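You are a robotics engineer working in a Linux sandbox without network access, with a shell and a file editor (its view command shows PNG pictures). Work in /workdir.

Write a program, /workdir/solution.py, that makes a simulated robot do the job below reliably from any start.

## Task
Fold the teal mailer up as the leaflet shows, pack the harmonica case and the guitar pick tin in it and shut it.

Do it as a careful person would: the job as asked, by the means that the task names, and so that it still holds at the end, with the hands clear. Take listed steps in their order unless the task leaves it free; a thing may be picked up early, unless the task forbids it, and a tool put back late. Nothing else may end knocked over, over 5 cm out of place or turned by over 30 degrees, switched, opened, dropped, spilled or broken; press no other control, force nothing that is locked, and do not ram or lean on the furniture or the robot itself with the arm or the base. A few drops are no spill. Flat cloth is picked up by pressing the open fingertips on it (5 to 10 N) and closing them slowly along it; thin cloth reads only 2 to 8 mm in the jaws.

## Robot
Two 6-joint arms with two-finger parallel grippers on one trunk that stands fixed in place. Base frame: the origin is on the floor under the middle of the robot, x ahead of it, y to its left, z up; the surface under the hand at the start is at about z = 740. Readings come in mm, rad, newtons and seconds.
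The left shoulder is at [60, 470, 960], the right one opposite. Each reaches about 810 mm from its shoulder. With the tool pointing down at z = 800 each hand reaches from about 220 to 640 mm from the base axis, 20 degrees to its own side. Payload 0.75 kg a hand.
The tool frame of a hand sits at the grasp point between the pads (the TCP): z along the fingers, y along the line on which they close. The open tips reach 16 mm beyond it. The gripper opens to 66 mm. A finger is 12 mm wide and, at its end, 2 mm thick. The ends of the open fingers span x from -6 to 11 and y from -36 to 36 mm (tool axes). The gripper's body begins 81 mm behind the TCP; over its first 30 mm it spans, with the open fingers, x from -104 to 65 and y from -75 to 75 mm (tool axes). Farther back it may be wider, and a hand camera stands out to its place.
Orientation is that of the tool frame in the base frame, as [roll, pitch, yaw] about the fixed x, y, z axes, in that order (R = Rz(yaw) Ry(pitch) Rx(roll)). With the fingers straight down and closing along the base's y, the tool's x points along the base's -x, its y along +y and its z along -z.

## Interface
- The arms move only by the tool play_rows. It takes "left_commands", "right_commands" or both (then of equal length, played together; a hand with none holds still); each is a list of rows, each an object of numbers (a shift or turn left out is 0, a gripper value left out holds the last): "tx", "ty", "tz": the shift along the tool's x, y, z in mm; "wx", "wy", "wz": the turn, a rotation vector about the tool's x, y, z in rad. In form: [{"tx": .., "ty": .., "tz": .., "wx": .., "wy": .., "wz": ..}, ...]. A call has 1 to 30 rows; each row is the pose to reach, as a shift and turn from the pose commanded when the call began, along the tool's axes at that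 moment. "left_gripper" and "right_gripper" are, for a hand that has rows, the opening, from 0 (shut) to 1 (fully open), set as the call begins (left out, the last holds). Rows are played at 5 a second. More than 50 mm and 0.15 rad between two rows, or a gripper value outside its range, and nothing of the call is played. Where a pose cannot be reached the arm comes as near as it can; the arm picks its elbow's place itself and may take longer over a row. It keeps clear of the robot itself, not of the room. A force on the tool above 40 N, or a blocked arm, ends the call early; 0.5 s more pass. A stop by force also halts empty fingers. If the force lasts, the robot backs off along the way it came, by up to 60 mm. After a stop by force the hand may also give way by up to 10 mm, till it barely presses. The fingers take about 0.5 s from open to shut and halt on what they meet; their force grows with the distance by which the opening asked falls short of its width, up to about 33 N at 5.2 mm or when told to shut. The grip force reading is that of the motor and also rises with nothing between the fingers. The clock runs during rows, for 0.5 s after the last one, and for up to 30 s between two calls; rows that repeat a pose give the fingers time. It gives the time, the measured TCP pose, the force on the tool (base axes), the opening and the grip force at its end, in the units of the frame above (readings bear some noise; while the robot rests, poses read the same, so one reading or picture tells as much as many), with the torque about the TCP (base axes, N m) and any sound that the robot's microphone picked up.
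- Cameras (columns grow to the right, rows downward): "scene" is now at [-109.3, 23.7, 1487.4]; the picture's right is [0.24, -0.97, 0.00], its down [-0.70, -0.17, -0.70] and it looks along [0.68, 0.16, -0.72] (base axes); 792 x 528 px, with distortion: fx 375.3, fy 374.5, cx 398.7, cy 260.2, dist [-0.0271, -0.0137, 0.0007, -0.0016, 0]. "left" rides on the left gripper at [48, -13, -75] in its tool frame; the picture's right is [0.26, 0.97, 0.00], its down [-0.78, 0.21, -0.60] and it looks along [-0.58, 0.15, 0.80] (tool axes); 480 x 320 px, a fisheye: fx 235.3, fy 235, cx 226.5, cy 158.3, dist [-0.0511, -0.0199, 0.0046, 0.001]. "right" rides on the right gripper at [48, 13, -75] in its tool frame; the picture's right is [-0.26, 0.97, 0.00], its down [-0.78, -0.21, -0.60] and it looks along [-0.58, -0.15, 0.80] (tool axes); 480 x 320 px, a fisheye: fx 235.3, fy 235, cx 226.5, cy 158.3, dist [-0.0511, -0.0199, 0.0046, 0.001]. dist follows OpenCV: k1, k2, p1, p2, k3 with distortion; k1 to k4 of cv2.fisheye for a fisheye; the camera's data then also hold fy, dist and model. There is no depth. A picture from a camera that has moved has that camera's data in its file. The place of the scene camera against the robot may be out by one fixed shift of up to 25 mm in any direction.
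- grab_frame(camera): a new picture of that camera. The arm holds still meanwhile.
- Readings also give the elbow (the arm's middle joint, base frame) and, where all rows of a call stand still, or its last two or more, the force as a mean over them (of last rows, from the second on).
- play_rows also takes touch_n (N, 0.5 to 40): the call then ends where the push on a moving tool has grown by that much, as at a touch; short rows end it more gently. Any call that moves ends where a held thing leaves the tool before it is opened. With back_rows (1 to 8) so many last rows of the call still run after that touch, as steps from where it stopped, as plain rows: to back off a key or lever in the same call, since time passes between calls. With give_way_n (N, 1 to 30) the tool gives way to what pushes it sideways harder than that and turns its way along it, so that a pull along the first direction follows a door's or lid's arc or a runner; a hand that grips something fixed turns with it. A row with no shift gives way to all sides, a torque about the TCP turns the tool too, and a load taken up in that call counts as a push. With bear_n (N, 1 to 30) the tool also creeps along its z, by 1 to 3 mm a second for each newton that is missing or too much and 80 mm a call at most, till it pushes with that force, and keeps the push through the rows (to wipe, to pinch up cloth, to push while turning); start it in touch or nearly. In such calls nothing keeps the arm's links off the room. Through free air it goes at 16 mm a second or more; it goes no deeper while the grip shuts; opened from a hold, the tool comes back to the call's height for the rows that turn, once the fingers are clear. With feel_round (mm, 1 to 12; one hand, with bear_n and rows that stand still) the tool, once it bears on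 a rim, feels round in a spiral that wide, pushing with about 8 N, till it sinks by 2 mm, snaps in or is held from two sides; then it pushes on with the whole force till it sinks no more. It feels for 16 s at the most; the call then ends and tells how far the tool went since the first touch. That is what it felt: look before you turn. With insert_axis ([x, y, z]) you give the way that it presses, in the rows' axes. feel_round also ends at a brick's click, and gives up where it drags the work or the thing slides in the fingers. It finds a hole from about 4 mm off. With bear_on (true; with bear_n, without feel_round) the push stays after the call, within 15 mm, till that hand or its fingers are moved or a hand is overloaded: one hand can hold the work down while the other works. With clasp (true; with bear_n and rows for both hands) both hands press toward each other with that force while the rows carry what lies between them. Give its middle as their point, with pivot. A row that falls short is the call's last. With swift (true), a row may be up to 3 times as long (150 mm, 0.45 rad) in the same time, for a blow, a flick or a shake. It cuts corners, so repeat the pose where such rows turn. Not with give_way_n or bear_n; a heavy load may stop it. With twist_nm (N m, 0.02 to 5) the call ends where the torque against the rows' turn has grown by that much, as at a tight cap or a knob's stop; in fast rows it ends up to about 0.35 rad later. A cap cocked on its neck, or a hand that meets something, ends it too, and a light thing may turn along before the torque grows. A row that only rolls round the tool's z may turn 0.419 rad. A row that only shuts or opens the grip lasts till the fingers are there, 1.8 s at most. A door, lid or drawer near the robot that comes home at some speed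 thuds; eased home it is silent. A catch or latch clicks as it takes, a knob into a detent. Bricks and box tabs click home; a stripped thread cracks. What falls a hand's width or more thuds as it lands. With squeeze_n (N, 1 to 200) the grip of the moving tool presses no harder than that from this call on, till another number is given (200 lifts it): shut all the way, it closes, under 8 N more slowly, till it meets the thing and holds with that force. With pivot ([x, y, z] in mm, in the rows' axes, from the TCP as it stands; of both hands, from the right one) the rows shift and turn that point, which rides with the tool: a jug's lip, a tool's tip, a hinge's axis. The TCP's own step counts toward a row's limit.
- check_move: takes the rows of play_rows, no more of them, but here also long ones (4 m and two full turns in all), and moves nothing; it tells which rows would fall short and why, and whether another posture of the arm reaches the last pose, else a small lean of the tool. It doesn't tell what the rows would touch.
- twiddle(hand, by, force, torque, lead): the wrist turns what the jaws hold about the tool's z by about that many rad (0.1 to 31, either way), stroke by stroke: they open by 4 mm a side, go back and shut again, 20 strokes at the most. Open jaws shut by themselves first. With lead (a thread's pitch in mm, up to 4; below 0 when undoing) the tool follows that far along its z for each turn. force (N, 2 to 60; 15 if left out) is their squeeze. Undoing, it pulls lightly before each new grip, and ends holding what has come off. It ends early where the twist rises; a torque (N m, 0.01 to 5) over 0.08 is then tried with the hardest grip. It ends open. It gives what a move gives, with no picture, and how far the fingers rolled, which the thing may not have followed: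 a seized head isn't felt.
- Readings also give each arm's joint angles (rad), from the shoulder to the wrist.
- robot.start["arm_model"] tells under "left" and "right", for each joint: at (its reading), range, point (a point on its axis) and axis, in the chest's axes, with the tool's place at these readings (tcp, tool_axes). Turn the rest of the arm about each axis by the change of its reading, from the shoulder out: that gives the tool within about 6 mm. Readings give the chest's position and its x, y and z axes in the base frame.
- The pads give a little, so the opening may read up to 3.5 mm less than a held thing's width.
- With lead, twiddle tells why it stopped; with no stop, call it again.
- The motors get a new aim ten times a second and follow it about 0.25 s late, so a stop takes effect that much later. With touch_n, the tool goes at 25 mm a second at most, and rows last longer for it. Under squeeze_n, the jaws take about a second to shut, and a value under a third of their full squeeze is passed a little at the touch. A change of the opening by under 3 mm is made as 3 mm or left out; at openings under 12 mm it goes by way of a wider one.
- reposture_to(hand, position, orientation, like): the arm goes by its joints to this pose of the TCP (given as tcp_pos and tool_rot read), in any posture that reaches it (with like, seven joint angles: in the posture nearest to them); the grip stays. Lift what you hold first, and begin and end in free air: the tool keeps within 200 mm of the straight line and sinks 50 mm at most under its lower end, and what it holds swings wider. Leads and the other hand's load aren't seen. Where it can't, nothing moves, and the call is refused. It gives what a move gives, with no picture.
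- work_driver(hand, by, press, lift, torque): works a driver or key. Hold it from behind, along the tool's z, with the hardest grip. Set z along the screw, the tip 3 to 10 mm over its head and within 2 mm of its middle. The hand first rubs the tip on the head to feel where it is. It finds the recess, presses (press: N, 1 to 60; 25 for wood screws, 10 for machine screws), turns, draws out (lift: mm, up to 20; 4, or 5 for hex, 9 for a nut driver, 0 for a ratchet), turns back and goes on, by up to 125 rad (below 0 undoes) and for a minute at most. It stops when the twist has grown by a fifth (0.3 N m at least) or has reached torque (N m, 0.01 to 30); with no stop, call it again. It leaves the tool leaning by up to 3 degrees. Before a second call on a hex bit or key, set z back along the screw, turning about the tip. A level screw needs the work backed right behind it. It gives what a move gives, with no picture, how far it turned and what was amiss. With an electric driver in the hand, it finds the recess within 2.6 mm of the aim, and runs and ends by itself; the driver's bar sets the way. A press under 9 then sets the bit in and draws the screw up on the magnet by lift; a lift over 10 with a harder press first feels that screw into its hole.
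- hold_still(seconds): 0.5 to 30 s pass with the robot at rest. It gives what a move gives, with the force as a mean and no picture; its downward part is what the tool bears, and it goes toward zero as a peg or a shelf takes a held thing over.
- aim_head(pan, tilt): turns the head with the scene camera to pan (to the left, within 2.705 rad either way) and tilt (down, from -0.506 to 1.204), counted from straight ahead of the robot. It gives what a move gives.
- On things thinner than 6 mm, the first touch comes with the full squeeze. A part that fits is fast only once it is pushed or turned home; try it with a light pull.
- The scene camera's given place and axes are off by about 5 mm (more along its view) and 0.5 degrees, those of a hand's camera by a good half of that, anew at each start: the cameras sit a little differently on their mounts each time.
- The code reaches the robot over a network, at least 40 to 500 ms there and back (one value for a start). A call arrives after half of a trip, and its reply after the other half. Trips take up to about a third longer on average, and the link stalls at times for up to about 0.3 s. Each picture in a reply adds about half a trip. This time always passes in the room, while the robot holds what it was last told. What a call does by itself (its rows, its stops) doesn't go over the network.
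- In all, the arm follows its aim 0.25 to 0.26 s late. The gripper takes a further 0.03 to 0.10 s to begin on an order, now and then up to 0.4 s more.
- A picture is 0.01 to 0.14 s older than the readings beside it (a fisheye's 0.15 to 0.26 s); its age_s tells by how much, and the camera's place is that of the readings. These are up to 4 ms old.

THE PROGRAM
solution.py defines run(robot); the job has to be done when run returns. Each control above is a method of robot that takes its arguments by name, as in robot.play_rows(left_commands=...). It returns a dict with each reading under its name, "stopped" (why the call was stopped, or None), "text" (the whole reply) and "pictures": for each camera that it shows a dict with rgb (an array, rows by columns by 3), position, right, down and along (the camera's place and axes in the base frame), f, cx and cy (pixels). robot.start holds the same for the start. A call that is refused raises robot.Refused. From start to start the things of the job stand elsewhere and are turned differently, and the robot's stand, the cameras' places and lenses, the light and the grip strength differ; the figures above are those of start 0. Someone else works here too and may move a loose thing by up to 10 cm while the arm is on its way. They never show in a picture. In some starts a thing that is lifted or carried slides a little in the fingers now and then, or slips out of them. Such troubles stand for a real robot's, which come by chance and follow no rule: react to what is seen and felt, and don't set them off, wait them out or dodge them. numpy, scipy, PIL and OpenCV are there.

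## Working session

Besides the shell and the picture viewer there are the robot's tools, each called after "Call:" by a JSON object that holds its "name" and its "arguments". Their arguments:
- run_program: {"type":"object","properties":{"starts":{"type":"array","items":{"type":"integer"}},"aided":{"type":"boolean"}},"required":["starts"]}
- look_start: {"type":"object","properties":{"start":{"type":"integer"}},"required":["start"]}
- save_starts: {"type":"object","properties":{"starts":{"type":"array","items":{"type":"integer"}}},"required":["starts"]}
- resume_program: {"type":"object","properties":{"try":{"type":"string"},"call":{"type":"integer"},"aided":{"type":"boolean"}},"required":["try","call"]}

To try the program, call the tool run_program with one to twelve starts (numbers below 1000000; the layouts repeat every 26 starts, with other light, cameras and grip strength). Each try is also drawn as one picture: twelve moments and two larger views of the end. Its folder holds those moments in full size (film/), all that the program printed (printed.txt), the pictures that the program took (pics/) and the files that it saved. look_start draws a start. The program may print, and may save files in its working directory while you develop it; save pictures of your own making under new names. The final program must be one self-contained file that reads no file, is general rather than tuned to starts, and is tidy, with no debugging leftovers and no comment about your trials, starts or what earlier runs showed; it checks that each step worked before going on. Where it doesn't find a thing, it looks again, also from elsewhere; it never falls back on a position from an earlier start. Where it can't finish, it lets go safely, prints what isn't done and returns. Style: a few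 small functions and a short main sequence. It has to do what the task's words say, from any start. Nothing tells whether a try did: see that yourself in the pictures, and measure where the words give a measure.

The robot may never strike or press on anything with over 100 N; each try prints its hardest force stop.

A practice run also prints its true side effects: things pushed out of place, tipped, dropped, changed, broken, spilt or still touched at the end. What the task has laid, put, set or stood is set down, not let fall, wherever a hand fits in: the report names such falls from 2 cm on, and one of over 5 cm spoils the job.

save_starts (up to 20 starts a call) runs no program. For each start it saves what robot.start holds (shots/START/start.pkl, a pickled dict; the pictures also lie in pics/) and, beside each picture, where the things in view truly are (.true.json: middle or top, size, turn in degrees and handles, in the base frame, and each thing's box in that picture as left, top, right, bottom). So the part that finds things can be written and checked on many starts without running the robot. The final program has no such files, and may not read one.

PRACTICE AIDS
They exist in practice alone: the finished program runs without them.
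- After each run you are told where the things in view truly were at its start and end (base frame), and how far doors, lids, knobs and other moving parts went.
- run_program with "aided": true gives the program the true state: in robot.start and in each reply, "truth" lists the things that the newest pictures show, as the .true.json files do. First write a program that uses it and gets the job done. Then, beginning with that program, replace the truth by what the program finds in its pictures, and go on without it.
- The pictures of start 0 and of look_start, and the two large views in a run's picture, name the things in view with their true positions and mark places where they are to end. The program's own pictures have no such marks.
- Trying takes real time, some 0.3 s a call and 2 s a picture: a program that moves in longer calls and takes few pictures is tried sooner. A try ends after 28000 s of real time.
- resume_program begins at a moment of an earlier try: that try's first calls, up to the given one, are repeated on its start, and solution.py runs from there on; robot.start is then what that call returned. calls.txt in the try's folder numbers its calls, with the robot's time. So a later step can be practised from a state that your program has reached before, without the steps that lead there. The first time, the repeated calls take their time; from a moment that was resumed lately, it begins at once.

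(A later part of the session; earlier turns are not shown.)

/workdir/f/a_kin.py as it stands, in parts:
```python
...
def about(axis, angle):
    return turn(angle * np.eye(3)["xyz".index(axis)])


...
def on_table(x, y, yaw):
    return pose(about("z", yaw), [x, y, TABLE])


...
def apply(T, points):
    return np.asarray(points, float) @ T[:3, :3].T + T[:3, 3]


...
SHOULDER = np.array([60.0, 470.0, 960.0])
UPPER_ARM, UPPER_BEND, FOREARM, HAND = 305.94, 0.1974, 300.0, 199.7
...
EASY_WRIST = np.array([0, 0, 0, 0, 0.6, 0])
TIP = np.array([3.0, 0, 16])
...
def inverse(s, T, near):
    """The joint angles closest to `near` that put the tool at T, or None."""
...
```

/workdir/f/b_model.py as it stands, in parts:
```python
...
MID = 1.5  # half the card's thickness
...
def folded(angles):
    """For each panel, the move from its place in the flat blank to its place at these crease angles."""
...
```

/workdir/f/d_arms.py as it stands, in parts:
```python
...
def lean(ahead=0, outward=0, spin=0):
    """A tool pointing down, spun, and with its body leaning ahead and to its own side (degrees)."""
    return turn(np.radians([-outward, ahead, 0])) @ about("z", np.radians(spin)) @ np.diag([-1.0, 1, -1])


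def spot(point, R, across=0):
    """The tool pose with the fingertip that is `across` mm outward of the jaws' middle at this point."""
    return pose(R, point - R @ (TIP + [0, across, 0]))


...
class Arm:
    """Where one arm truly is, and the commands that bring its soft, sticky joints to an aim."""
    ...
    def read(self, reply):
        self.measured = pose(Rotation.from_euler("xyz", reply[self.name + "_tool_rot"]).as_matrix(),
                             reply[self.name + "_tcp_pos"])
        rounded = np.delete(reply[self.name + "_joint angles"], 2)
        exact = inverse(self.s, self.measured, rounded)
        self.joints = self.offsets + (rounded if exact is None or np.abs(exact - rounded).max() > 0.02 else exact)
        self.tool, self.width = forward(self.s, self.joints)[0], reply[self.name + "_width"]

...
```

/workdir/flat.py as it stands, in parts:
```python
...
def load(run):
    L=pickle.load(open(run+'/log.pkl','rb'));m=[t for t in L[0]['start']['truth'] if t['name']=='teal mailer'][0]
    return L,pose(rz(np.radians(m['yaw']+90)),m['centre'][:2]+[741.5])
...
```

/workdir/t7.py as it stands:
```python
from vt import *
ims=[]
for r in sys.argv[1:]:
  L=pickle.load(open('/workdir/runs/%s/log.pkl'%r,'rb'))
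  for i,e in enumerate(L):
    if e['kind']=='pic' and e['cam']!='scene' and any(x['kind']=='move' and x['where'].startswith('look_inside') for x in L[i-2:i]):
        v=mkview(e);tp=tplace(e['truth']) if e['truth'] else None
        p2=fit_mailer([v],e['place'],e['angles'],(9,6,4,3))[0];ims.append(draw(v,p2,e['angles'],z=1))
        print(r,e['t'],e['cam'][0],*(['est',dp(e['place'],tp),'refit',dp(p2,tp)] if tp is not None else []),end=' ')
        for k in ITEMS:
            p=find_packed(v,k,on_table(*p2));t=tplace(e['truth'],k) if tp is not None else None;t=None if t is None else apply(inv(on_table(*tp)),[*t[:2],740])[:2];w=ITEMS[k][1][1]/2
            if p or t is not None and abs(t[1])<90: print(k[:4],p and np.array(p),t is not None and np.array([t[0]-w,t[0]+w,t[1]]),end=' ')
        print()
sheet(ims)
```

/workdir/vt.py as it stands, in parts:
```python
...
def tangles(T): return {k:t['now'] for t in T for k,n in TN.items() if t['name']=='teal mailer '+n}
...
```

```bash
cd /workdir && cat > t8.py <<'E'
from vt import *
for r in sorted(glob.glob('runs/04[1-7]*')):
    L=[e for e in pickle.load(open(r+'/log.pkl','rb')) if e['kind']=='move']
    for i,e in enumerate(L):
        if e['reply'].get('stopped'):
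            print(r[5:],e['t'],e['where'],e['reply']['stopped'][:70])
            for x in L[i-1:i+3]:
                print('    ',x['where'],*['%s z%.1f lag%s F%s'%(h[0],a['tool'][2,3]-740,(a['aim']-a['tool'])[:3,3].round(),np.round(x['reply'][h+'_contact_force'])) for h,a in x['arms'].items()])
E
python3 t8.py | sed 's/\. */,/g;s/,\]/]/g' | cut -c1-170
```

```text
041_start15 191,5 fold_back:27 stopped in row 21 (left hand): the force on the tool passed its limit 
     fold_back:23 l z113,5 lag[-0,-2,-0] F[ 6,-2,-0] r z18,3 lag[-1,-1,1] F[-3,-3,21]
     fold_back:27 l z127,2 lag[0,0,0] F[3,0,3] r z19,6 lag[0,0,0] F[-1,-1,2]
      l z126,3 lag[7,5,1] F[ 2,0,-0] r z20,2 lag[-2,1,-1] F[0,0,0]
      l z152,3 lag[  3,8,-10] F[ 4,-1,-4] r z20,2 lag[-2,0,-1] F[-0,0,0]
041_start15 387,7 fold_ear:24 stopped in row 2 (right hand): the force on the tool passed its limit 
     fold_ear:23 l z35,3 lag[-1,0,-0] F[-4,3,3] r z20,1 lag[-1,-1,1] F[-2,-1,20]
     fold_ear:24 l z37,0 lag[0,0,0] F[-4,1,2] r z22,6 lag[0,0,0] F[ 0,-1,2]
      l z37,3 lag[ 0,-0,-0] F[-3,1,2] r z22,6 lag[-0,-0,0] F[ 1,-0,1]
      l z83,0 lag[-2,1,-7] F[ 4,-1,-4] r z22,6 lag[-0,-0,0] F[ 0,1,-1]
041_start7 299,9 bend:13 stopped in row 15 (right hand): the force on the tool passed its limit
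     fold_front:18 l z49,8 lag[ 2,-1,2] F[-2,4,2] r z19,9 lag[-1,-1,0] F[-5,-5,26]
     bend:13 l z63,1 lag[0,0,0] F[-1,-1,-2] r z21,0 lag[0,0,0] F[-0,-2,0]
      l z62,9 lag[ 0,-0,0] F[ 0,-1,-2] r z21,0 lag[-0,0,0] F[ 0,-2,0]
      l z146,5 lag[ -4,3,-14] F[ 2,-3,-3] r z21,0 lag[-0,0,0] F[-1,-2,0]
043_start15 635,0 fold_sides:20 stopped (right hand): the arm was blocked; the commanded pose is now t
     fold_sides:19 l z126,6 lag[ 3,3,-1] F[ 1,-1,-3] r z127,5 lag[ 0,-4,-2] F[ 3,5,-1]
     fold_sides:20 l z151,2 lag[0,0,0] F[-3,0,0] r z146,4 lag[0,0,0] F[-2,-1,-0]
      l z151,2 lag[-1,1,-0] F[-2,2,0] r z146,8 lag[ 6,-5,-0] F[-0,-1,0]
      l z223,2 lag[-2,2,-3] F[ 1,-1,-3] r z146,8 lag[ 6,-5,-0] F[-0,-0,-0]
044_start7 624,0 fold_sides:25 stopped (left hand): the force on the tool passed its limit at 42 N (t
     fold_sides:24 l z121,6 lag[5,4,1] F[ 2,-3,-2] r z121,4 lag[ 3,-4,1] F[ 0,2,-3]
     fold_sides:25 l z138,7 lag[0,0,0] F[-1,-2,0] r z145,9 lag[0,0,0] F[-1,3,0]
045_start2 538,7 fold_sides:14 stopped in row 3 (left hand): the held thing left the tool; the comman
     fold_sides:13 l z55,4 lag[7,4,5] F[0,0,2] r z56,1 lag[ 6,-2,5] F[ 0,-0,3]
     fold_sides:14 l z51,0 lag[0,0,0] F[ 0,-1,2] r z51,9 lag[0,0,0] F[ 0,-0,2]
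      l z51,0 lag[0,0,0] F[ 0,-1,1] r z52,2 lag[-0,-1,-0] F[1,2,2]
      l z146,7 lag[-2,2,-8] F[ 3,-3,-1] r z52,2 lag[-0,-1,-0] F[0,1,1]
045_start20 595,3 fold_sides:14 stopped in row 3 (left hand): the held thing left the tool; the comman
     fold_sides:13 l z54,4 lag[8,2,6] F[-2,3,4] r z55,5 lag[ 7,-3,5] F[ 0,-0,3]
     fold_sides:14 l z50,3 lag[0,0,0] F[-0,-0,2] r z51,2 lag[0,0,0] F[-1,1,1]
      l z50,4 lag[ 0,0,-0] F[-0,0,2] r z51,2 lag[0,0,0] F[1,2,2]
      l z149,2 lag[ -2,3,-11] F[ 4,-3,-2] r z51,3 lag[ 0,-0,-0] F[ 0,-0,2]
046_start2 334,4 fold_ear:23 stopped in row 4 (left hand): the held thing left the tool; the comman
     fold_ear:22 l z34,2 lag[ 5,7,-2] F[-5,3,4] r z17,9 lag[-0,0,0] F[ 1,3,19]
     fold_ear:23 l z34,3 lag[-6,-4,-0] F[-0,-0,1] r z17,9 lag[0,0,0] F[-2,-3,7]
     fold_ear:23 l z34,6 lag[-5,-2,-0] F[-1,3,-1] r z18,0 lag[0,1,0] F[ 1,2,13]
     fold_ear:25 l z40,8 lag[-3,-0,-6] F[-4,3,0] r z17,8 lag[1,0,1] F[-1,0,12]
046_start20 80,6 park:8 stopped in row 5 (right hand): the held thing left the tool; the comma
     pick:18 l z149,8 lag[ 1,-0,2] F[ 2,-0,2] r z21,8 lag[0,1,1] F[-1,-0,4]
     park:8 l z149,8 lag[0,0,0] F[-1,0,-1] r z38,1 lag[0,0,0] F[-1,-0,-0]
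047_start2 543,2 fold_sides:14 stopped in row 3 (right hand): the held thing left the tool; the comma
     fold_sides:13 l z56,9 lag[8,4,4] F[1,1,4] r z58,6 lag[ 5,-1,2] F[-1,-2,4]
     fold_sides:14 l z50,6 lag[11,3,7] F[ 0,-1,2] r z54,1 lag[ 6,-4,3] F[1,2,1]
     fold_sides:14 l z51,0 lag[10,4,6] F[-1,-1,1] r z54,2 lag[ 6,-4,3] F[0,0,0]
     fold_sides:16 l z34,9 lag[ -3,4,-11] F[-1,4,5] r z36,5 lag[ -5,-4,-13] F[-1,-4,5]
047_start20 415,1 fold_ear:28 stopped in row 4 (left hand): the force on the tool passed its limit a
     fold_ear:27 l z20,6 lag[1,2,0] F[-2,2,22] r z34,1 lag[1,0,2] F[-4,-2,3]
     fold_ear:28 l z22,6 lag[0,0,0] F[-0,0,1] r z35,9 lag[0,0,0] F[-3,-2,1]
      l z22,6 lag[-0,0,-0] F[-1,2,1] r z35,6 lag[ 0,-0,0] F[-3,-2,2]
      l z22,7 lag[-0,-0,-0] F[-1,1,0] r z84,3 lag[-5,-3,-8] F[ 6,2,-3]
```

```bash
cd /workdir && cat > t9.py <<'E'
from vt import *
for r in sys.argv[1:]:
    L=pickle.load(open('runs/%s/log.pkl'%r,'rb'));print(r);n=0
    for e,p in zip(L,L[1:]):
        if e['kind']=='move' and e['where'].startswith('fold_sides') and int(e['where'][11:])>15 and p['kind']=='pic' and n<13:
            A=tangles(p['truth']);n+=1
            if e['arms']['left']['width']>34: break
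            print(' %.0f'%e['t'],e['where'][11:],*['| %.1f %.1f %.1f w%.1f g%.0f F%.0f z%.0f'%(A.get(h+' outer',0),A.get(h+' top',0),A.get(h+' inner',0),a['width'],e['reply'][h+'_grasp_force'],e['reply'][h+'_contact_force'][2],apply(a['tool'],TIP)[2]-740) for h,a in e['arms'].items()],len(e['reply'].get('heard') or '')and 'CLICK' or '')
E
python3 t9.py 047_start0 047_start9 047_start7 047_start13
```

```text
047_start0
 614 16 | 88.9 84.0 77.3 w30.4 g1 F4 z7 | 88.8 83.5 76.0 w32.4 g1 F3 z7 
 617 17 | 89.9 71.5 108.7 w8.6 g33 F-3 z13 | 89.9 71.3 108.9 w8.6 g33 F-3 z13 
 619 21 | 89.9 71.3 108.8 w9.0 g15 F-2 z13 | 89.9 71.2 108.9 w9.0 g15 F-3 z13 
 621 22 | 89.9 73.0 107.2 w9.0 g14 F11 z5 | 89.9 72.7 107.4 w8.6 g14 F11 z6 
 623 23 | 89.8 73.9 106.3 w9.0 g8 F9 z4 | 89.8 73.6 106.6 w9.0 g8 F9 z6 
 626 24 | 89.8 75.2 105.1 w9.0 g8 F10 z4 | 89.8 74.6 105.6 w9.0 g8 F8 z6 
 628 25 | 89.8 75.5 104.7 w9.0 g8 F1 z4 | 89.8 75.0 105.2 w9.0 g8 F1 z5 
 631 16 | 89.7 75.2 104.0 w32.0 g0 F1 z5 | 89.7 74.6 104.5 w32.0 g0 F2 z7 
 633 17 | 89.8 75.9 104.3 w9.8 g16 F-1 z15 | 89.8 75.4 104.8 w9.8 g12 F-0 z12 
 635 21 | 89.8 75.9 104.3 w9.0 g16 F-0 z15 | 89.8 75.6 104.6 w9.0 g13 F-0 z12 
 638 22 | 89.7 77.8 102.5 w9.0 g15 F16 z10 | 89.8 76.8 103.4 w9.0 g12 F15 z7 
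 640 23 | 89.7 79.3 101.0 w9.0 g15 F16 z9 | 89.7 77.3 103.0 w9.4 g5 F7 z4 
 643 24 | 89.7 80.2 100.2 w9.0 g14 F15 z9 | 89.7 77.6 102.6 w9.4 g5 F7 z4 CLICK
047_start9
 599 16 | 89.8 98.1 62.0 w30.7 g1 F4 z8 | 89.1 97.5 61.4 w32.2 g2 F3 z7 
 601 17 | 89.9 70.2 109.9 w8.6 g32 F-3 z13 | 89.9 70.4 109.7 w8.6 g33 F-3 z12 
 603 21 | 90.0 70.3 109.8 w8.8 g14 F-3 z13 | 90.0 70.5 109.6 w9.1 g14 F-3 z13 
 605 22 | 89.8 78.1 102.2 w8.8 g14 F15 z8 | 89.7 79.3 101.0 w8.6 g14 F15 z6 
 607 23 | 89.7 80.0 100.3 w9.1 g5 F9 z4 | 89.7 80.3 100.0 w9.4 g5 F9 z3 CLICK
 610 24 | 89.7 80.1 100.2 w9.1 g5 F8 z4 | 89.7 80.3 100.0 w9.4 g5 F8 z3 CLICK
 611 25 | 89.7 80.1 100.2 w9.1 g6 F1 z5 | 89.7 80.3 100.0 w9.1 g5 F0 z4 
 612 30 | 89.6 80.2 99.1 w20.3 g0 F1 z5 | 89.6 80.4 98.9 w20.3 g0 F1 z4 
047_start7
 650 16 | 90.1 98.6 61.2 w30.7 g2 F4 z8 | 90.2 98.6 60.3 w32.2 g2 F3 z8 
 652 17 | 89.9 71.5 108.7 w8.7 g33 F-4 z12 | 89.9 71.7 108.5 w8.7 g33 F-3 z11 
 654 21 | 89.9 71.7 108.4 w9.3 g13 F-2 z13 | 89.9 71.7 108.4 w9.0 g15 F-2 z11 
 656 22 | 89.7 80.3 100.0 w9.0 g12 F16 z6 | 89.7 77.2 103.0 w8.7 g14 F15 z7 CLICK
 658 23 | 89.7 80.3 100.0 w9.0 g7 F10 z4 | 89.7 80.9 99.5 w9.3 g6 F9 z4 CLICK
 661 24 | 89.7 80.3 100.0 w9.0 g7 F10 z4 | 89.7 80.9 99.5 w9.3 g6 F9 z4 
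 663 25 | 89.7 80.3 100.0 w9.0 g7 F1 z5 | 89.7 80.9 99.5 w9.3 g5 F3 z4 
 664 30 | 89.6 80.4 98.8 w20.1 g0 F1 z5 | 89.6 80.9 98.3 w20.1 g0 F-0 z4 
047_start13
 568 16 | 89.0 91.7 67.5 w32.2 g1 F2 z8 | 89.1 91.7 67.6 w32.1 g1 F3 z8 
 570 17 | 89.9 71.1 109.0 w8.7 g32 F-3 z13 | 89.9 71.3 108.8 w8.7 g33 F-3 z13 
 572 21 | 89.9 71.0 109.1 w9.2 g14 F-3 z14 | 89.9 71.5 108.6 w9.0 g15 F-3 z13 
 574 22 | 89.8 74.9 105.3 w8.8 g13 F14 z7 | 89.8 76.4 103.9 w8.8 g14 F14 z7 
 576 23 | 89.8 76.0 104.3 w9.3 g6 F10 z4 | 89.8 77.4 102.9 w9.4 g5 F14 z4 
 579 24 | 89.8 76.2 104.0 w9.3 g6 F10 z4 | 89.8 77.4 102.9 w9.4 g6 F13 z4 
 580 25 | 89.8 76.3 103.9 w9.3 g5 F-0 z6 | 89.8 77.4 102.9 w9.4 g5 F2 z4 
 582 16 | 89.7 76.3 102.9 w32.2 g0 F1 z7 | 89.7 77.4 101.8 w32.2 g0 F1 z6 
 585 17 | 89.7 77.4 102.9 w9.3 g14 F-0 z14 | 89.7 78.1 102.1 w9.6 g9 F0 z14 
 586 21 | 89.7 77.4 102.9 w9.2 g13 F-0 z14 | 89.7 78.2 102.1 w9.2 g20 F-0 z14 
 588 22 | 89.7 80.2 100.1 w8.8 g12 F13 z9 | 89.7 80.1 100.2 w8.8 g19 F20 z11 CLICK
 589 23 | 89.7 80.2 100.1 w8.8 g12 F13 z9 | 89.7 80.2 100.2 w8.7 g19 F19 z11 
 592 24 | 89.7 80.2 100.1 w8.8 g12 F13 z9 | 89.7 80.2 100.2 w8.7 g18 F20 z11 
```

```bash
cd /workdir
python3 - <<'E'
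from vt import *
exec(open('f/d_arms.py').read())
np.set_printoptions(precision=2)
for sw in (0,.3,.5,-.3,-.5):
  print('swivel',sw)
  for x,y,yaw,lid,flap in ((440,-20,-.1,-48,0),(440,-20,-.1,-55,50),(440,-20,-.1,-63,106),(400,0,0,-55,106),(400,0,0,22,70)):
    T=on_table(x,y,yaw)@folded(dict(back=89,lid=lid,flap=flap))['flap']@spot([266,55,MID],about('z',sw)@lean(0,90,180))
    w=T[:3,3]-HAND*T[:3,2];print('  ',round(np.linalg.norm(w-SHOULDER)),w.round(),inverse(1,T,EASY_WRIST))
for x,y,yaw,lid in ((440,-20,-.1,-48),):
    M=on_table(x,y,yaw)@folded(dict(back=89,lid=lid))['lid'];T=M@spot([166,68,38],lean(0,86),33);print(np.linalg.norm(T[:3,3]-HAND*T[:3,2]-SHOULDER))
E
```

```text
swivel 0
   620 [630. 233. 901.] None
   603 [612. 235. 904.] None
   583 [589. 237. 882.] None
   498 [511. 271. 890.] [ 0.42  0.92  1.41  1.86  1.27 -0.1 ]
   380 [378. 271. 903.] [ 0.56  0.64  1.98  2.07  1.31 -1.14]
swivel 0.3
   584 [581. 227. 859.] None
   609 [604. 225. 841.] None
   634 [630. 222. 834.] None
   553 [560. 260. 849.] [0.4  1.16 1.04 1.82 1.55 0.03]
   439 [442. 260. 904.] [ 0.5   0.75  1.72  1.73  1.44 -0.92]
swivel 0.5
   567 [550. 213. 833.] None
   619 [599. 208. 802.] None
   670 [655. 203. 805.] None
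   593 [590. 243. 824.] None
   482 [481. 243. 905.] [ 0.49  0.84  1.5   1.56  1.57 -0.79]
swivel -0.3
   666 [677. 219. 943.] None
   609 [618. 225. 968.] None
   541 [545. 233. 929.] [0.45 0.97 1.13 1.66 0.98 0.32]
   454 [462. 262. 931.] [ 0.48  0.72  1.65  1.98  0.95 -0.18]
   334 [314. 262. 902.] [ 0.69  0.57  2.17 -0.62 -1.25  1.78]
swivel -0.5
   700 [705. 200. 969.] None
   620 [ 620.  209. 1007.] None
   522 [517. 219. 959.] [0.5  0.85 1.27 1.61 0.75 0.36]
   434 [432. 246. 957.] [ 0.54  0.62  1.74  2.1   0.71 -0.24]
   316 [274. 246. 901.] [ 0.81  0.55  2.24 -0.28 -1.25  1.65]
497.4491226901525
```

```bash
cd /workdir && python3 t7.py 047_start0 047_start7 047_start9 047_start13 047_start20 | grep guit | sed 's/  */ /g;s/\. /,/g;s/\.\]/]/g;s/047_start//'; ./tr 047_start7 'push the pick' 'push_forward:1[0-9]'; ./tr 047 'pack the harm' 'put_in:(6|7|8|9|10) ' | grep -v '!!'
```

```text
0 828.0 r est [ 0.7 -1.1 0.1] refit [-4.6 -0.5 0.3] guit [-16,31,-35] [-18.4 27.6 -34.9] 
0 838.4 r est [ 1,-1.1 0.3] refit [-4.9 -0.3 0.3] guit [-16,31,-35] [-18.4 27.6 -34.9] 
0 854.9 r est [-4.9 -0.3 0.3] refit [-1,-0.5 0.2] guit [-50,-5,-33] [-50.4 -4.4 -32.5] 
0 865.2 l est [ 0.7 -1,0.3] refit [-4.5 -1.7 0.3] guit [-46,-1,-31] [-50.4 -4.4 -32.5] 
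0 903.1 l est [ 0.5 -1,0.5] refit [-4.4 -1.6 0.3] harm [ 9,45,12] [ 6.8 46.8 12.5] guit [-47,-2,-31] [-51.5 -5.5 -31.5] 
7 823.3 r est [-1.3 2,0,] refit [-5.1 3.2 0.2] guit [-18,29,-32] [-19.3 26.7 -31.9] 
7 832.7 r est [-1.3 2.1 0.4] refit [-4.9 3.2 0.3] guit [-18,29,-32] [-19.3 26.7 -31.9] 
7 847.0 r est [-3.9 2.2 0.3] refit [-5.4 2.2 0.1] guit [-48,-3,-31] [-51.4 -5.4 -30.5] 
7 856.4 l est [-0.8 1.3 0.3] refit [-4.5 0.6 0.5] guit [-48,-2,-29] [-51.4 -5.4 -30.5] 
7 890.5 l est [-1,1.4 0.3] refit [-3.9 0.5 0.4] harm [ 6,41,9] [ 5.4 45.4 11.3] guit [-48,-3,-29] [-51.4 -5.4 -31.5] 
9 754.6 r est [ 2.2 3.1 -0.5] refit [-2.2 3.6 -0.3] guit [-16,30,-33] [-18.4 27.6 -32.9] 
9 762.8 r est [2.9 3.3 0,] refit [-2.1 3.7 -0.3] guit [-17,30,-33] [-18.4 27.6 -32.9] 
9 775.2 r est [-0.1 3.7 0.7] refit [-1,4.1 0.5] guit [-46,-1,-30] [-47,-1,-28.9] 
9 783.2 l est [3.6 3.7 0.9] refit [-2.1 2.5 0.8] guit [-45,1,-28] [-47,-1,-28.9] 
9 811.0 l est [1.2 3.5 0.1] refit [-3.1 2.3 -0,] harm [10,47,11] [ 8.8 48.8 12.5] guit [-44,1,-29] [-49.5 -3.5 -30.5] 
13 762.1 r est [ 6.1 0.7 -1,] refit [ 2.9 2.3 -0.6] guit [-16,30,-35] [-17.2 28.8 -33.7] 
13 770.9 r est [ 7.5 0.5 -0.4] refit [ 2.9 2.3 -0.6] guit [-16,30,-35] [-17.2 28.8 -33.7] 
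13 783.9 r est [ 2.9 2.3 -0.6] refit [ 1.4 2.5 -0.7] guit [-47,0,-33] [-49.4 -3.4 -31.4] 
13 792.7 l est [ 7,0.6 -0.5] refit [ 2.7 -1.7 -0.4] guit [-47,-1,-32] [-49.4 -3.4 -31.4] 
13 824.9 l est [ 5.7 0.5 -0.3] refit [ 2.8 -1.4 -0.7] harm [ 7,43,12] [ 7.3 47.3 14.4] guit [-48,-0.7 -30,] [-49.4 -3.4 -31.4] 
20 751.3 r est [ 1.3 -0.9 -0.2] refit [-2.1 -0.6 -0.2] guit [-19,28,-33] [-19.6 26.4 -32.1] 
20 760.3 r est [ 1.8 -1,-0,] refit [-3,-0.6 -0.2] guit [-18,29,-33] [-19.6 26.4 -32.1] 
20 774.1 r est [-3,-1.6 -0.2] refit [-3.7 -1.5 -0.2] guit [-48,-3,-30] [-52.5 -6.5 -29.5] 
20 783.3 l est [ 1.7 -1.9 -0.1] refit [-4,-2.9 -0.1] guit [-47,-3,-28] [-52.5 -6.5 -29.5] 
20 815.4 l est [ 2.6 -1.9 0.2] refit [-3.5 -2.7 -0.2] harm [ 9,45,12] [ 8.2 48.2 12.5] guit [-47,-2,-28] [-51.5 -5.5 -28.5] 
== 047_start7 t=1027
 837 push_forward:10 r 42,32,37 lag 0,0,0 F 1,-1,1 w0.0 [ 5,-3,-0] 
 839 push_forward:11 r 42,33,10 lag 0,-1,2 F -0,0,2 w0.0 [ 5,-3,-0] 
 842 push_forward:12 r 3,30,10 lag 6,2,2 F -3,6,1 w0.0 [ 4,-2,-0] 
 844 push_forward:13 r -3,32,103 lag 1,0,-1 F 2,-4,-2 w0.0 [ 4,-2,-0] 
 850 push_forward:15 r -66,232,142 lag 0,1,-2 F 4,-1,-1 w66.0 [ 5,-2,-0] 
 !! 968 MISHAP tuck the wings in: Mishap('the lid stands at -1 degrees')
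 !! 997 MISHAP tuck the wings in: Mishap('the lid stands at -1 degrees')
 !! 1027 MISHAP tuck the wings in: Mishap('the lid stands at -2 degrees')
== 047_start0 t=1049
 892 put_in:7 l 24,11,49 lag 2,0,2 F -3,5,1 w39.4 [-1,1,-1] 
 894 put_in:8 l 24,12,20 lag 2,-1,2 F -3,3,1 w39.4 [-1,1,-1] 
 897 put_in:9 l 25,11,21 lag 0,-1,1 F 1,-4,0 w47.6 [-1,1,-1] 
 899 put_in:10 l -8,13,106 lag 0,-2,-0 F 3,-7,-2 w47.6 [-1,1,-1] 
== 047_start13 t=951
 817 put_in:7 l 22,13,51 lag 3,1,-0 F -3,4,0 w39.4 [-7,-1,0] 
 819 put_in:8 l 24,15,20 lag 1,-1,2 F -2,2,1 w39.4 [-7,-1,0] 
 820 put_in:9 l 25,14,21 lag 0,-1,2 F -0,-1,1 w47.4 [-6,-1,0] 
 822 put_in:10 l -7,13,108 lag -1,1,-2 F 4,-6,-1 w47.4 [-6,-1,0] 
== 047_start2 t=666
== 047_start20 t=920
 806 put_in:7 l 28,12,48 lag -2,-0,2 F -4,6,-0 w39.4 [-2,2,-0] 
 808 put_in:8 l 26,13,19 lag 0,-1,3 F -1,1,1 w39.4 [-2,1,-0] 
 810 put_in:9 l 27,13,20 lag -1,-1,3 F 2,-2,4 w47.3 [-2,1,-0] 
 812 put_in:10 l -10,10,108 lag 2,2,-2 F 3,-7,-2 w47.3 [-3,2,-0] 
== 047_start7 t=1027
 882 put_in:7 l 24,13,47 lag 1,-1,2 F -4,5,0 w39.4 [ 1,-1,-0] 
 884 put_in:8 l 24,14,21 lag 2,-1,1 F 1,-2,1 w39.4 [ 1,-1,-0] 
 885 put_in:9 l 24,15,19 lag 2,-2,3 F -2,2,0 w47.4 [ 1,-1,-0] 
 887 put_in:10 l -10,11,106 lag 3,1,-1 F 4,-6,-2 w47.4 [ 1,-1,-0] 
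== 047_start9 t=927
 804 put_in:7 l 25,15,49 lag 1,-2,1 F -4,5,-0 w39.5 [-3,-4,-1] 
 806 put_in:8 l 25,16,21 lag 1,-2,1 F -1,3,3 w39.5 [-3,-4,-1] 
 807 put_in:9 l 25,17,18 lag 0,-4,4 F -4,5,2 w47.3 [-1,-4,-0] 
 808 put_in:10 l -9,10,108 lag 1,3,-3 F 3,-6,-1 w47.3 [-1,-4,-0] 
```

```bash
cd /workdir && ./tr 047 'push the pick' 'push_forward:12' | grep -v '!!'; for s in 0 7 9 13 20; do ./rep 047_start$s | grep -E "SEEN|==|back wall|front wall|raise" | cut -c1-140 | sed 's/  */ /g' | awk '$1<880 || /==/'; done
```

```text
== 047_start0 t=1049
 848 push_forward:12 r 5,31,11 lag 5,4,1 F -2,2,1 w0.0 [ 5,0,-0] 
== 047_start13 t=951
 779 push_forward:12 r 5,32,13 lag 3,3,-1 F -2,4,3 w0.0 [-3,-2,1] 
== 047_start2 t=666
== 047_start20 t=920
 769 push_forward:12 r 3,30,9 lag 6,3,3 F -4,6,2 w0.0 [3,2,0] 
== 047_start7 t=1027
 842 push_forward:12 r 3,30,10 lag 6,2,2 F -3,6,1 w0.0 [ 4,-2,-0] 
== 047_start9 t=927
 770 push_forward:12 r 6,30,11 lag 4,3,1 F -0,2,4 w0.0 [ 0,-4,-1] 
== 047_start0 t=1049
 153 fold back wall 390 4 1 e-0,-1,0 | lbe 5 BA 36 
 226 fold back wall 408 6 0 e-1,-1,0 | lbe -44 rbe -44 BA 89 LI -47 
 282 fold front wall 412 4 -2 e0,-2,0 | FR 55 
 325 fold front wall 414 5 -2 e1,-2,0 | lfe -20 rfe -20 FR 88 
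 431 fold right back ear 416 6 0 e1,-1,0 | | SEEN lfe 104(98) 
 464 fold right back ear 413 6 -2 e0,-0,-1 | rbe 98 BA 82 | SEEN lfe 106(98) 
 500 fold right front ear 415 6 -1 e2,-0,-0 | rfe 98 | SEEN lfe 107(98) 
 533 raise right side 414 6 -1 e1,0,-0 | ri 8 ro 49 | SEEN lfe 109(98) 
 551 raise left side 415 4 -1 e1,-2,0 | rt 11 | SEEN lfe 106(98) 
 584 raise left side 415 4 -1 e1,-2,0 | li 6 lt 13 lo 49 
 594 fold side walls 414 4 -1 e0,-1,-0 | | SEEN lfe 106(98) 
== 047_start7 t=1027
 99 fold back wall 369 1 11 e-3,1,0 | 
 206 fold back wall 364 -0 -0 e-2,2,-0 | lbe 6 BA 39 
 244 fold back wall 407 4 -0 e-2,2,1 | BA 36 
 275 fold back wall 407 4 -0 e-2,2,-0 | lbe -44 BA 89 LI -50 rbe -44 
 328 fold front wall 409 3 -3 e-2,2,0 | FR 53 
 370 fold front wall 411 3 -2 e-0,1,1 | rfe -23 lfe -23 FR 88 
 575 raise right side 407 4 -3 e-1,3,-1 | ri 6 ro 49 | SEEN lfe 105(97) rbe 92(98) 
 591 raise left side 408 1 -2 e-0,0,-0 | rt 19 | SEEN rbe 92(98) 
 622 raise left side 408 1 -2 e-0,-0,0 | li 7 lo 49 | SEEN rbe 92(98) 
== 047_start9 t=927
 92 fold back wall 349 8 -5 e1,3,1 | 
 153 fold back wall 347 2 0 e2,3,0 | BA 38 lbe 5 
 187 fold back wall 401 1 -0 e2,3,1 | BA 35 
 217 fold back wall 401 1 -0 e2,3,1 | rbe -44 BA 89 lbe -44 LI -48 
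 266 fold front wall 406 2 -4 e2,4,0 | FR 51 
 306 fold front wall 410 1 -5 e3,3,0 | lfe -29 FR 90 rfe -29 BA 86 
 434 fold right back ear 409 1 -7 e3,4,0 | rbe 98 | SEEN rbe 90(98) 
 530 raise right side 414 1 -2 e3,5,0 | ri 6 ro 49 
 545 raise left side 414 -1 -1 e4,3,1 | rt 16 
 575 raise left side 414 -1 -1 e4,3,1 | li 7 lt 12 lo 49 
 583 fold side walls 413 -1 -1 e3,3,1 | | SEEN rfe 104(97) 
== 047_start13 t=951
 98 fold back wall 351 -6 3 e5,1,-1 | 
 140 fold back wall 349 -5 4 e5,0,-1 | lbe 5 BA 39 
 177 fold back wall 399 3 1 e5,1,-1 | BA 36 
 208 fold back wall 399 2 1 e5,0,0 | rbe -44 lbe -44 BA 89 LI -50 
 259 fold front wall 402 1 -1 e5,-0,-0 | FR 54 lfe 3 
 299 fold front wall 407 1 -3 e7,-0,-1 | rfe -28 FR 90 lfe -28 BA 86 
 431 fold right back ear 405 -1 -4 e7,1,-1 | rbe 98 | SEEN lfe 104(97) 
 465 fold right front ear 406 -1 -4 e8,1,-1 | rfe 97 | SEEN lfe 106(97) 
 496 raise right side 406 0 -4 e7,2,-1 | ri 6 ro 49 | SEEN lfe 108(97) 
 512 raise left side 409 -2 -3 e7,-1,0 | rt 18 | SEEN lfe 104(97) 
 542 raise left side 409 -3 -3 e7,-2,0 | li 4 lt 14 lo 49 
== 047_start20 t=920
 153 fold back wall 396 3 4 e0,-1,-0 | lbe 5 BA 39 
 201 fold back wall 399 6 3 e0,-2,0 | rbe -44 lbe -44 BA 89 LI -51 
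 252 fold front wall 402 5 1 e1,-2,0 | lfe 3 FR 55 
 293 fold front wall 406 6 1 e3,-3,0 | rfe -26 FR 89 
 393 fold right back ear 405 7 3 e2,-1,-0 | | SEEN lw -24(1) 
 441 fold right front ear 410 2 1 e2,-1,-0 | | SEEN lw -25(1) 
 479 fold right front ear 410 2 1 e2,-1,-0 | rfe 98 | SEEN lw -24(1) 
 510 raise right side 410 3 1 e2,-0,-0 | ri 7 ro 49 | SEEN lw -26(1) 
 526 raise left side 411 0 1 e2,-3,0 | rt 18 
 558 raise left side 411 -1 2 e2,-3,1 | li 5 lo 49 
```

```bash
cd /workdir && ./tr 047_start9 'raise the right' 'flick|get_under' | grep -v '!!'| cut -c1-90; ./tr 047_start9 'raise the left' 'flick|get_under' | grep -v '!!' | cut -c1-90; ./hist 047 'left inner' 'left top' | cut -c1-70; ./hist 046 'left inner' | cut -c1-70;  ./hist 045 'left inner' | cut -c1-70
```

```text
== 047_start9 t=927
 503 flick:9 r 0,196,50 lag -0,-0,-0 F -3,2,-0 w66.0
 504 flick:10 r 1,196,16 lag -1,-1,-1 F 0,1,2 w66.0
 506 flick:11 r 1,196,4 lag -1,-0,-0 F 1,-0,3 w66.0
 507 flick:14 r -0,191,4 lag 1,0,0 F -2,8,3 w66.0
 510 flick:17 r -4,151,65 lag 4,-0,3 F -3,3,-0 w66.0
 510 flick:18 r -1,156,83 lag 0,1,-0 F 3,-3,-2 w66.0
 513 get_under:8 r -0,210,36 lag 0,-0,-1 F 1,-0,1 w66.0
 514 get_under:9 r -0,211,29 lag 0,-0,0 F 1,0,1 w66.0
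 515 get_under:10 r -1,183,33 lag 1,4,-2 F -2,1,2 w66.0
== 047_start9 t=927
 548 flick:9 l 1,195,50 lag -1,-0,0 F -4,3,1 w65.8
 549 flick:10 l -1,195,14 lag 1,-0,1 F 2,-1,2 w65.8
 550 flick:11 l -1,195,5 lag 1,0,-1 F -2,1,7 w65.8
 551 flick:14 l -1,191,5 lag -0,1,-0 F -4,8,5 w66.0
 554 flick:17 l -2,154,65 lag 1,-3,4 F -4,5,1 w66.0
 555 flick:18 l 1,159,84 lag -2,-3,-1 F 4,-2,-2 w65.8
 557 get_under:8 l -0,210,33 lag 0,-1,1 F -0,0,2 w65.8
 558 get_under:9 l 3,211,31 lag -3,0,-2 F -2,0,2 w65.8
 560 get_under:10 l -0,183,33 lag 0,4,-2 F -3,1,3 w65.8
047_start0 left inner  584:5.7 605:12.5 609:37.8 611:64.5 614:77.3 616
047_start0 left top  430:0.6 584:13.4 605:27.8 609:81.9 611:83.0 614:8
047_start13 left inner  542:3.6 561:9.2 564:30.3 565:54.6 567:67.5 570
047_start13 left top  398:0.7 542:13.8 561:26.4 564:85.9 565:91.1 567:
047_start2 left inner  522:4.7 538:8.5 541:17.7 543:45.8 544:44.7 546:
047_start2 left top  389:0.4 526:18.1 538:29.6 541:95.0 543:97.9 546:9
047_start20 left inner  557:5.1 577:9.4 580:22.5 581:48.9 584:60.8 586
047_start20 left top  393:0.7 562:19.4 577:32.3 580:94.6 581:98.8 586:
047_start7 left inner  622:6.7 642:11.1 645:25.1 647:48.5 649:61.2 652
047_start7 left top  472:0.8 626:16.4 642:27.6 645:94.4 647:99.1 649:9
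047_start9 left inner  574:6.7 592:13.9 595:32.7 597:47.9 599:62.0 601
047_start9 left top  403:0.6 574:12.0 592:25.3 595:86.6 597:96.9 599:9
046_start2 left inner  563:8.0 579:12.0 581:18.1 583:42.0 585:59.4 587
046_start20 left inner 
046_start9 left inner  595:5.0 613:10.7 616:31.0 618:53.1 620:65.1 622
045_start12 left inner  541:6.7 558:10.5 561:33.2 563:60.8 564:68.8 56
045_start2 left inner  517:5.9 533:9.3 537:23.7 538:46.0 539:39.6 541:
045_start20 left inner  569:5.2 589:8.6 593:20.8 595:47.7 596:41.3 598
045_start5 left inner  591:5.8 614:10.1 618:34.4 620:55.7 623:66.0 625
```

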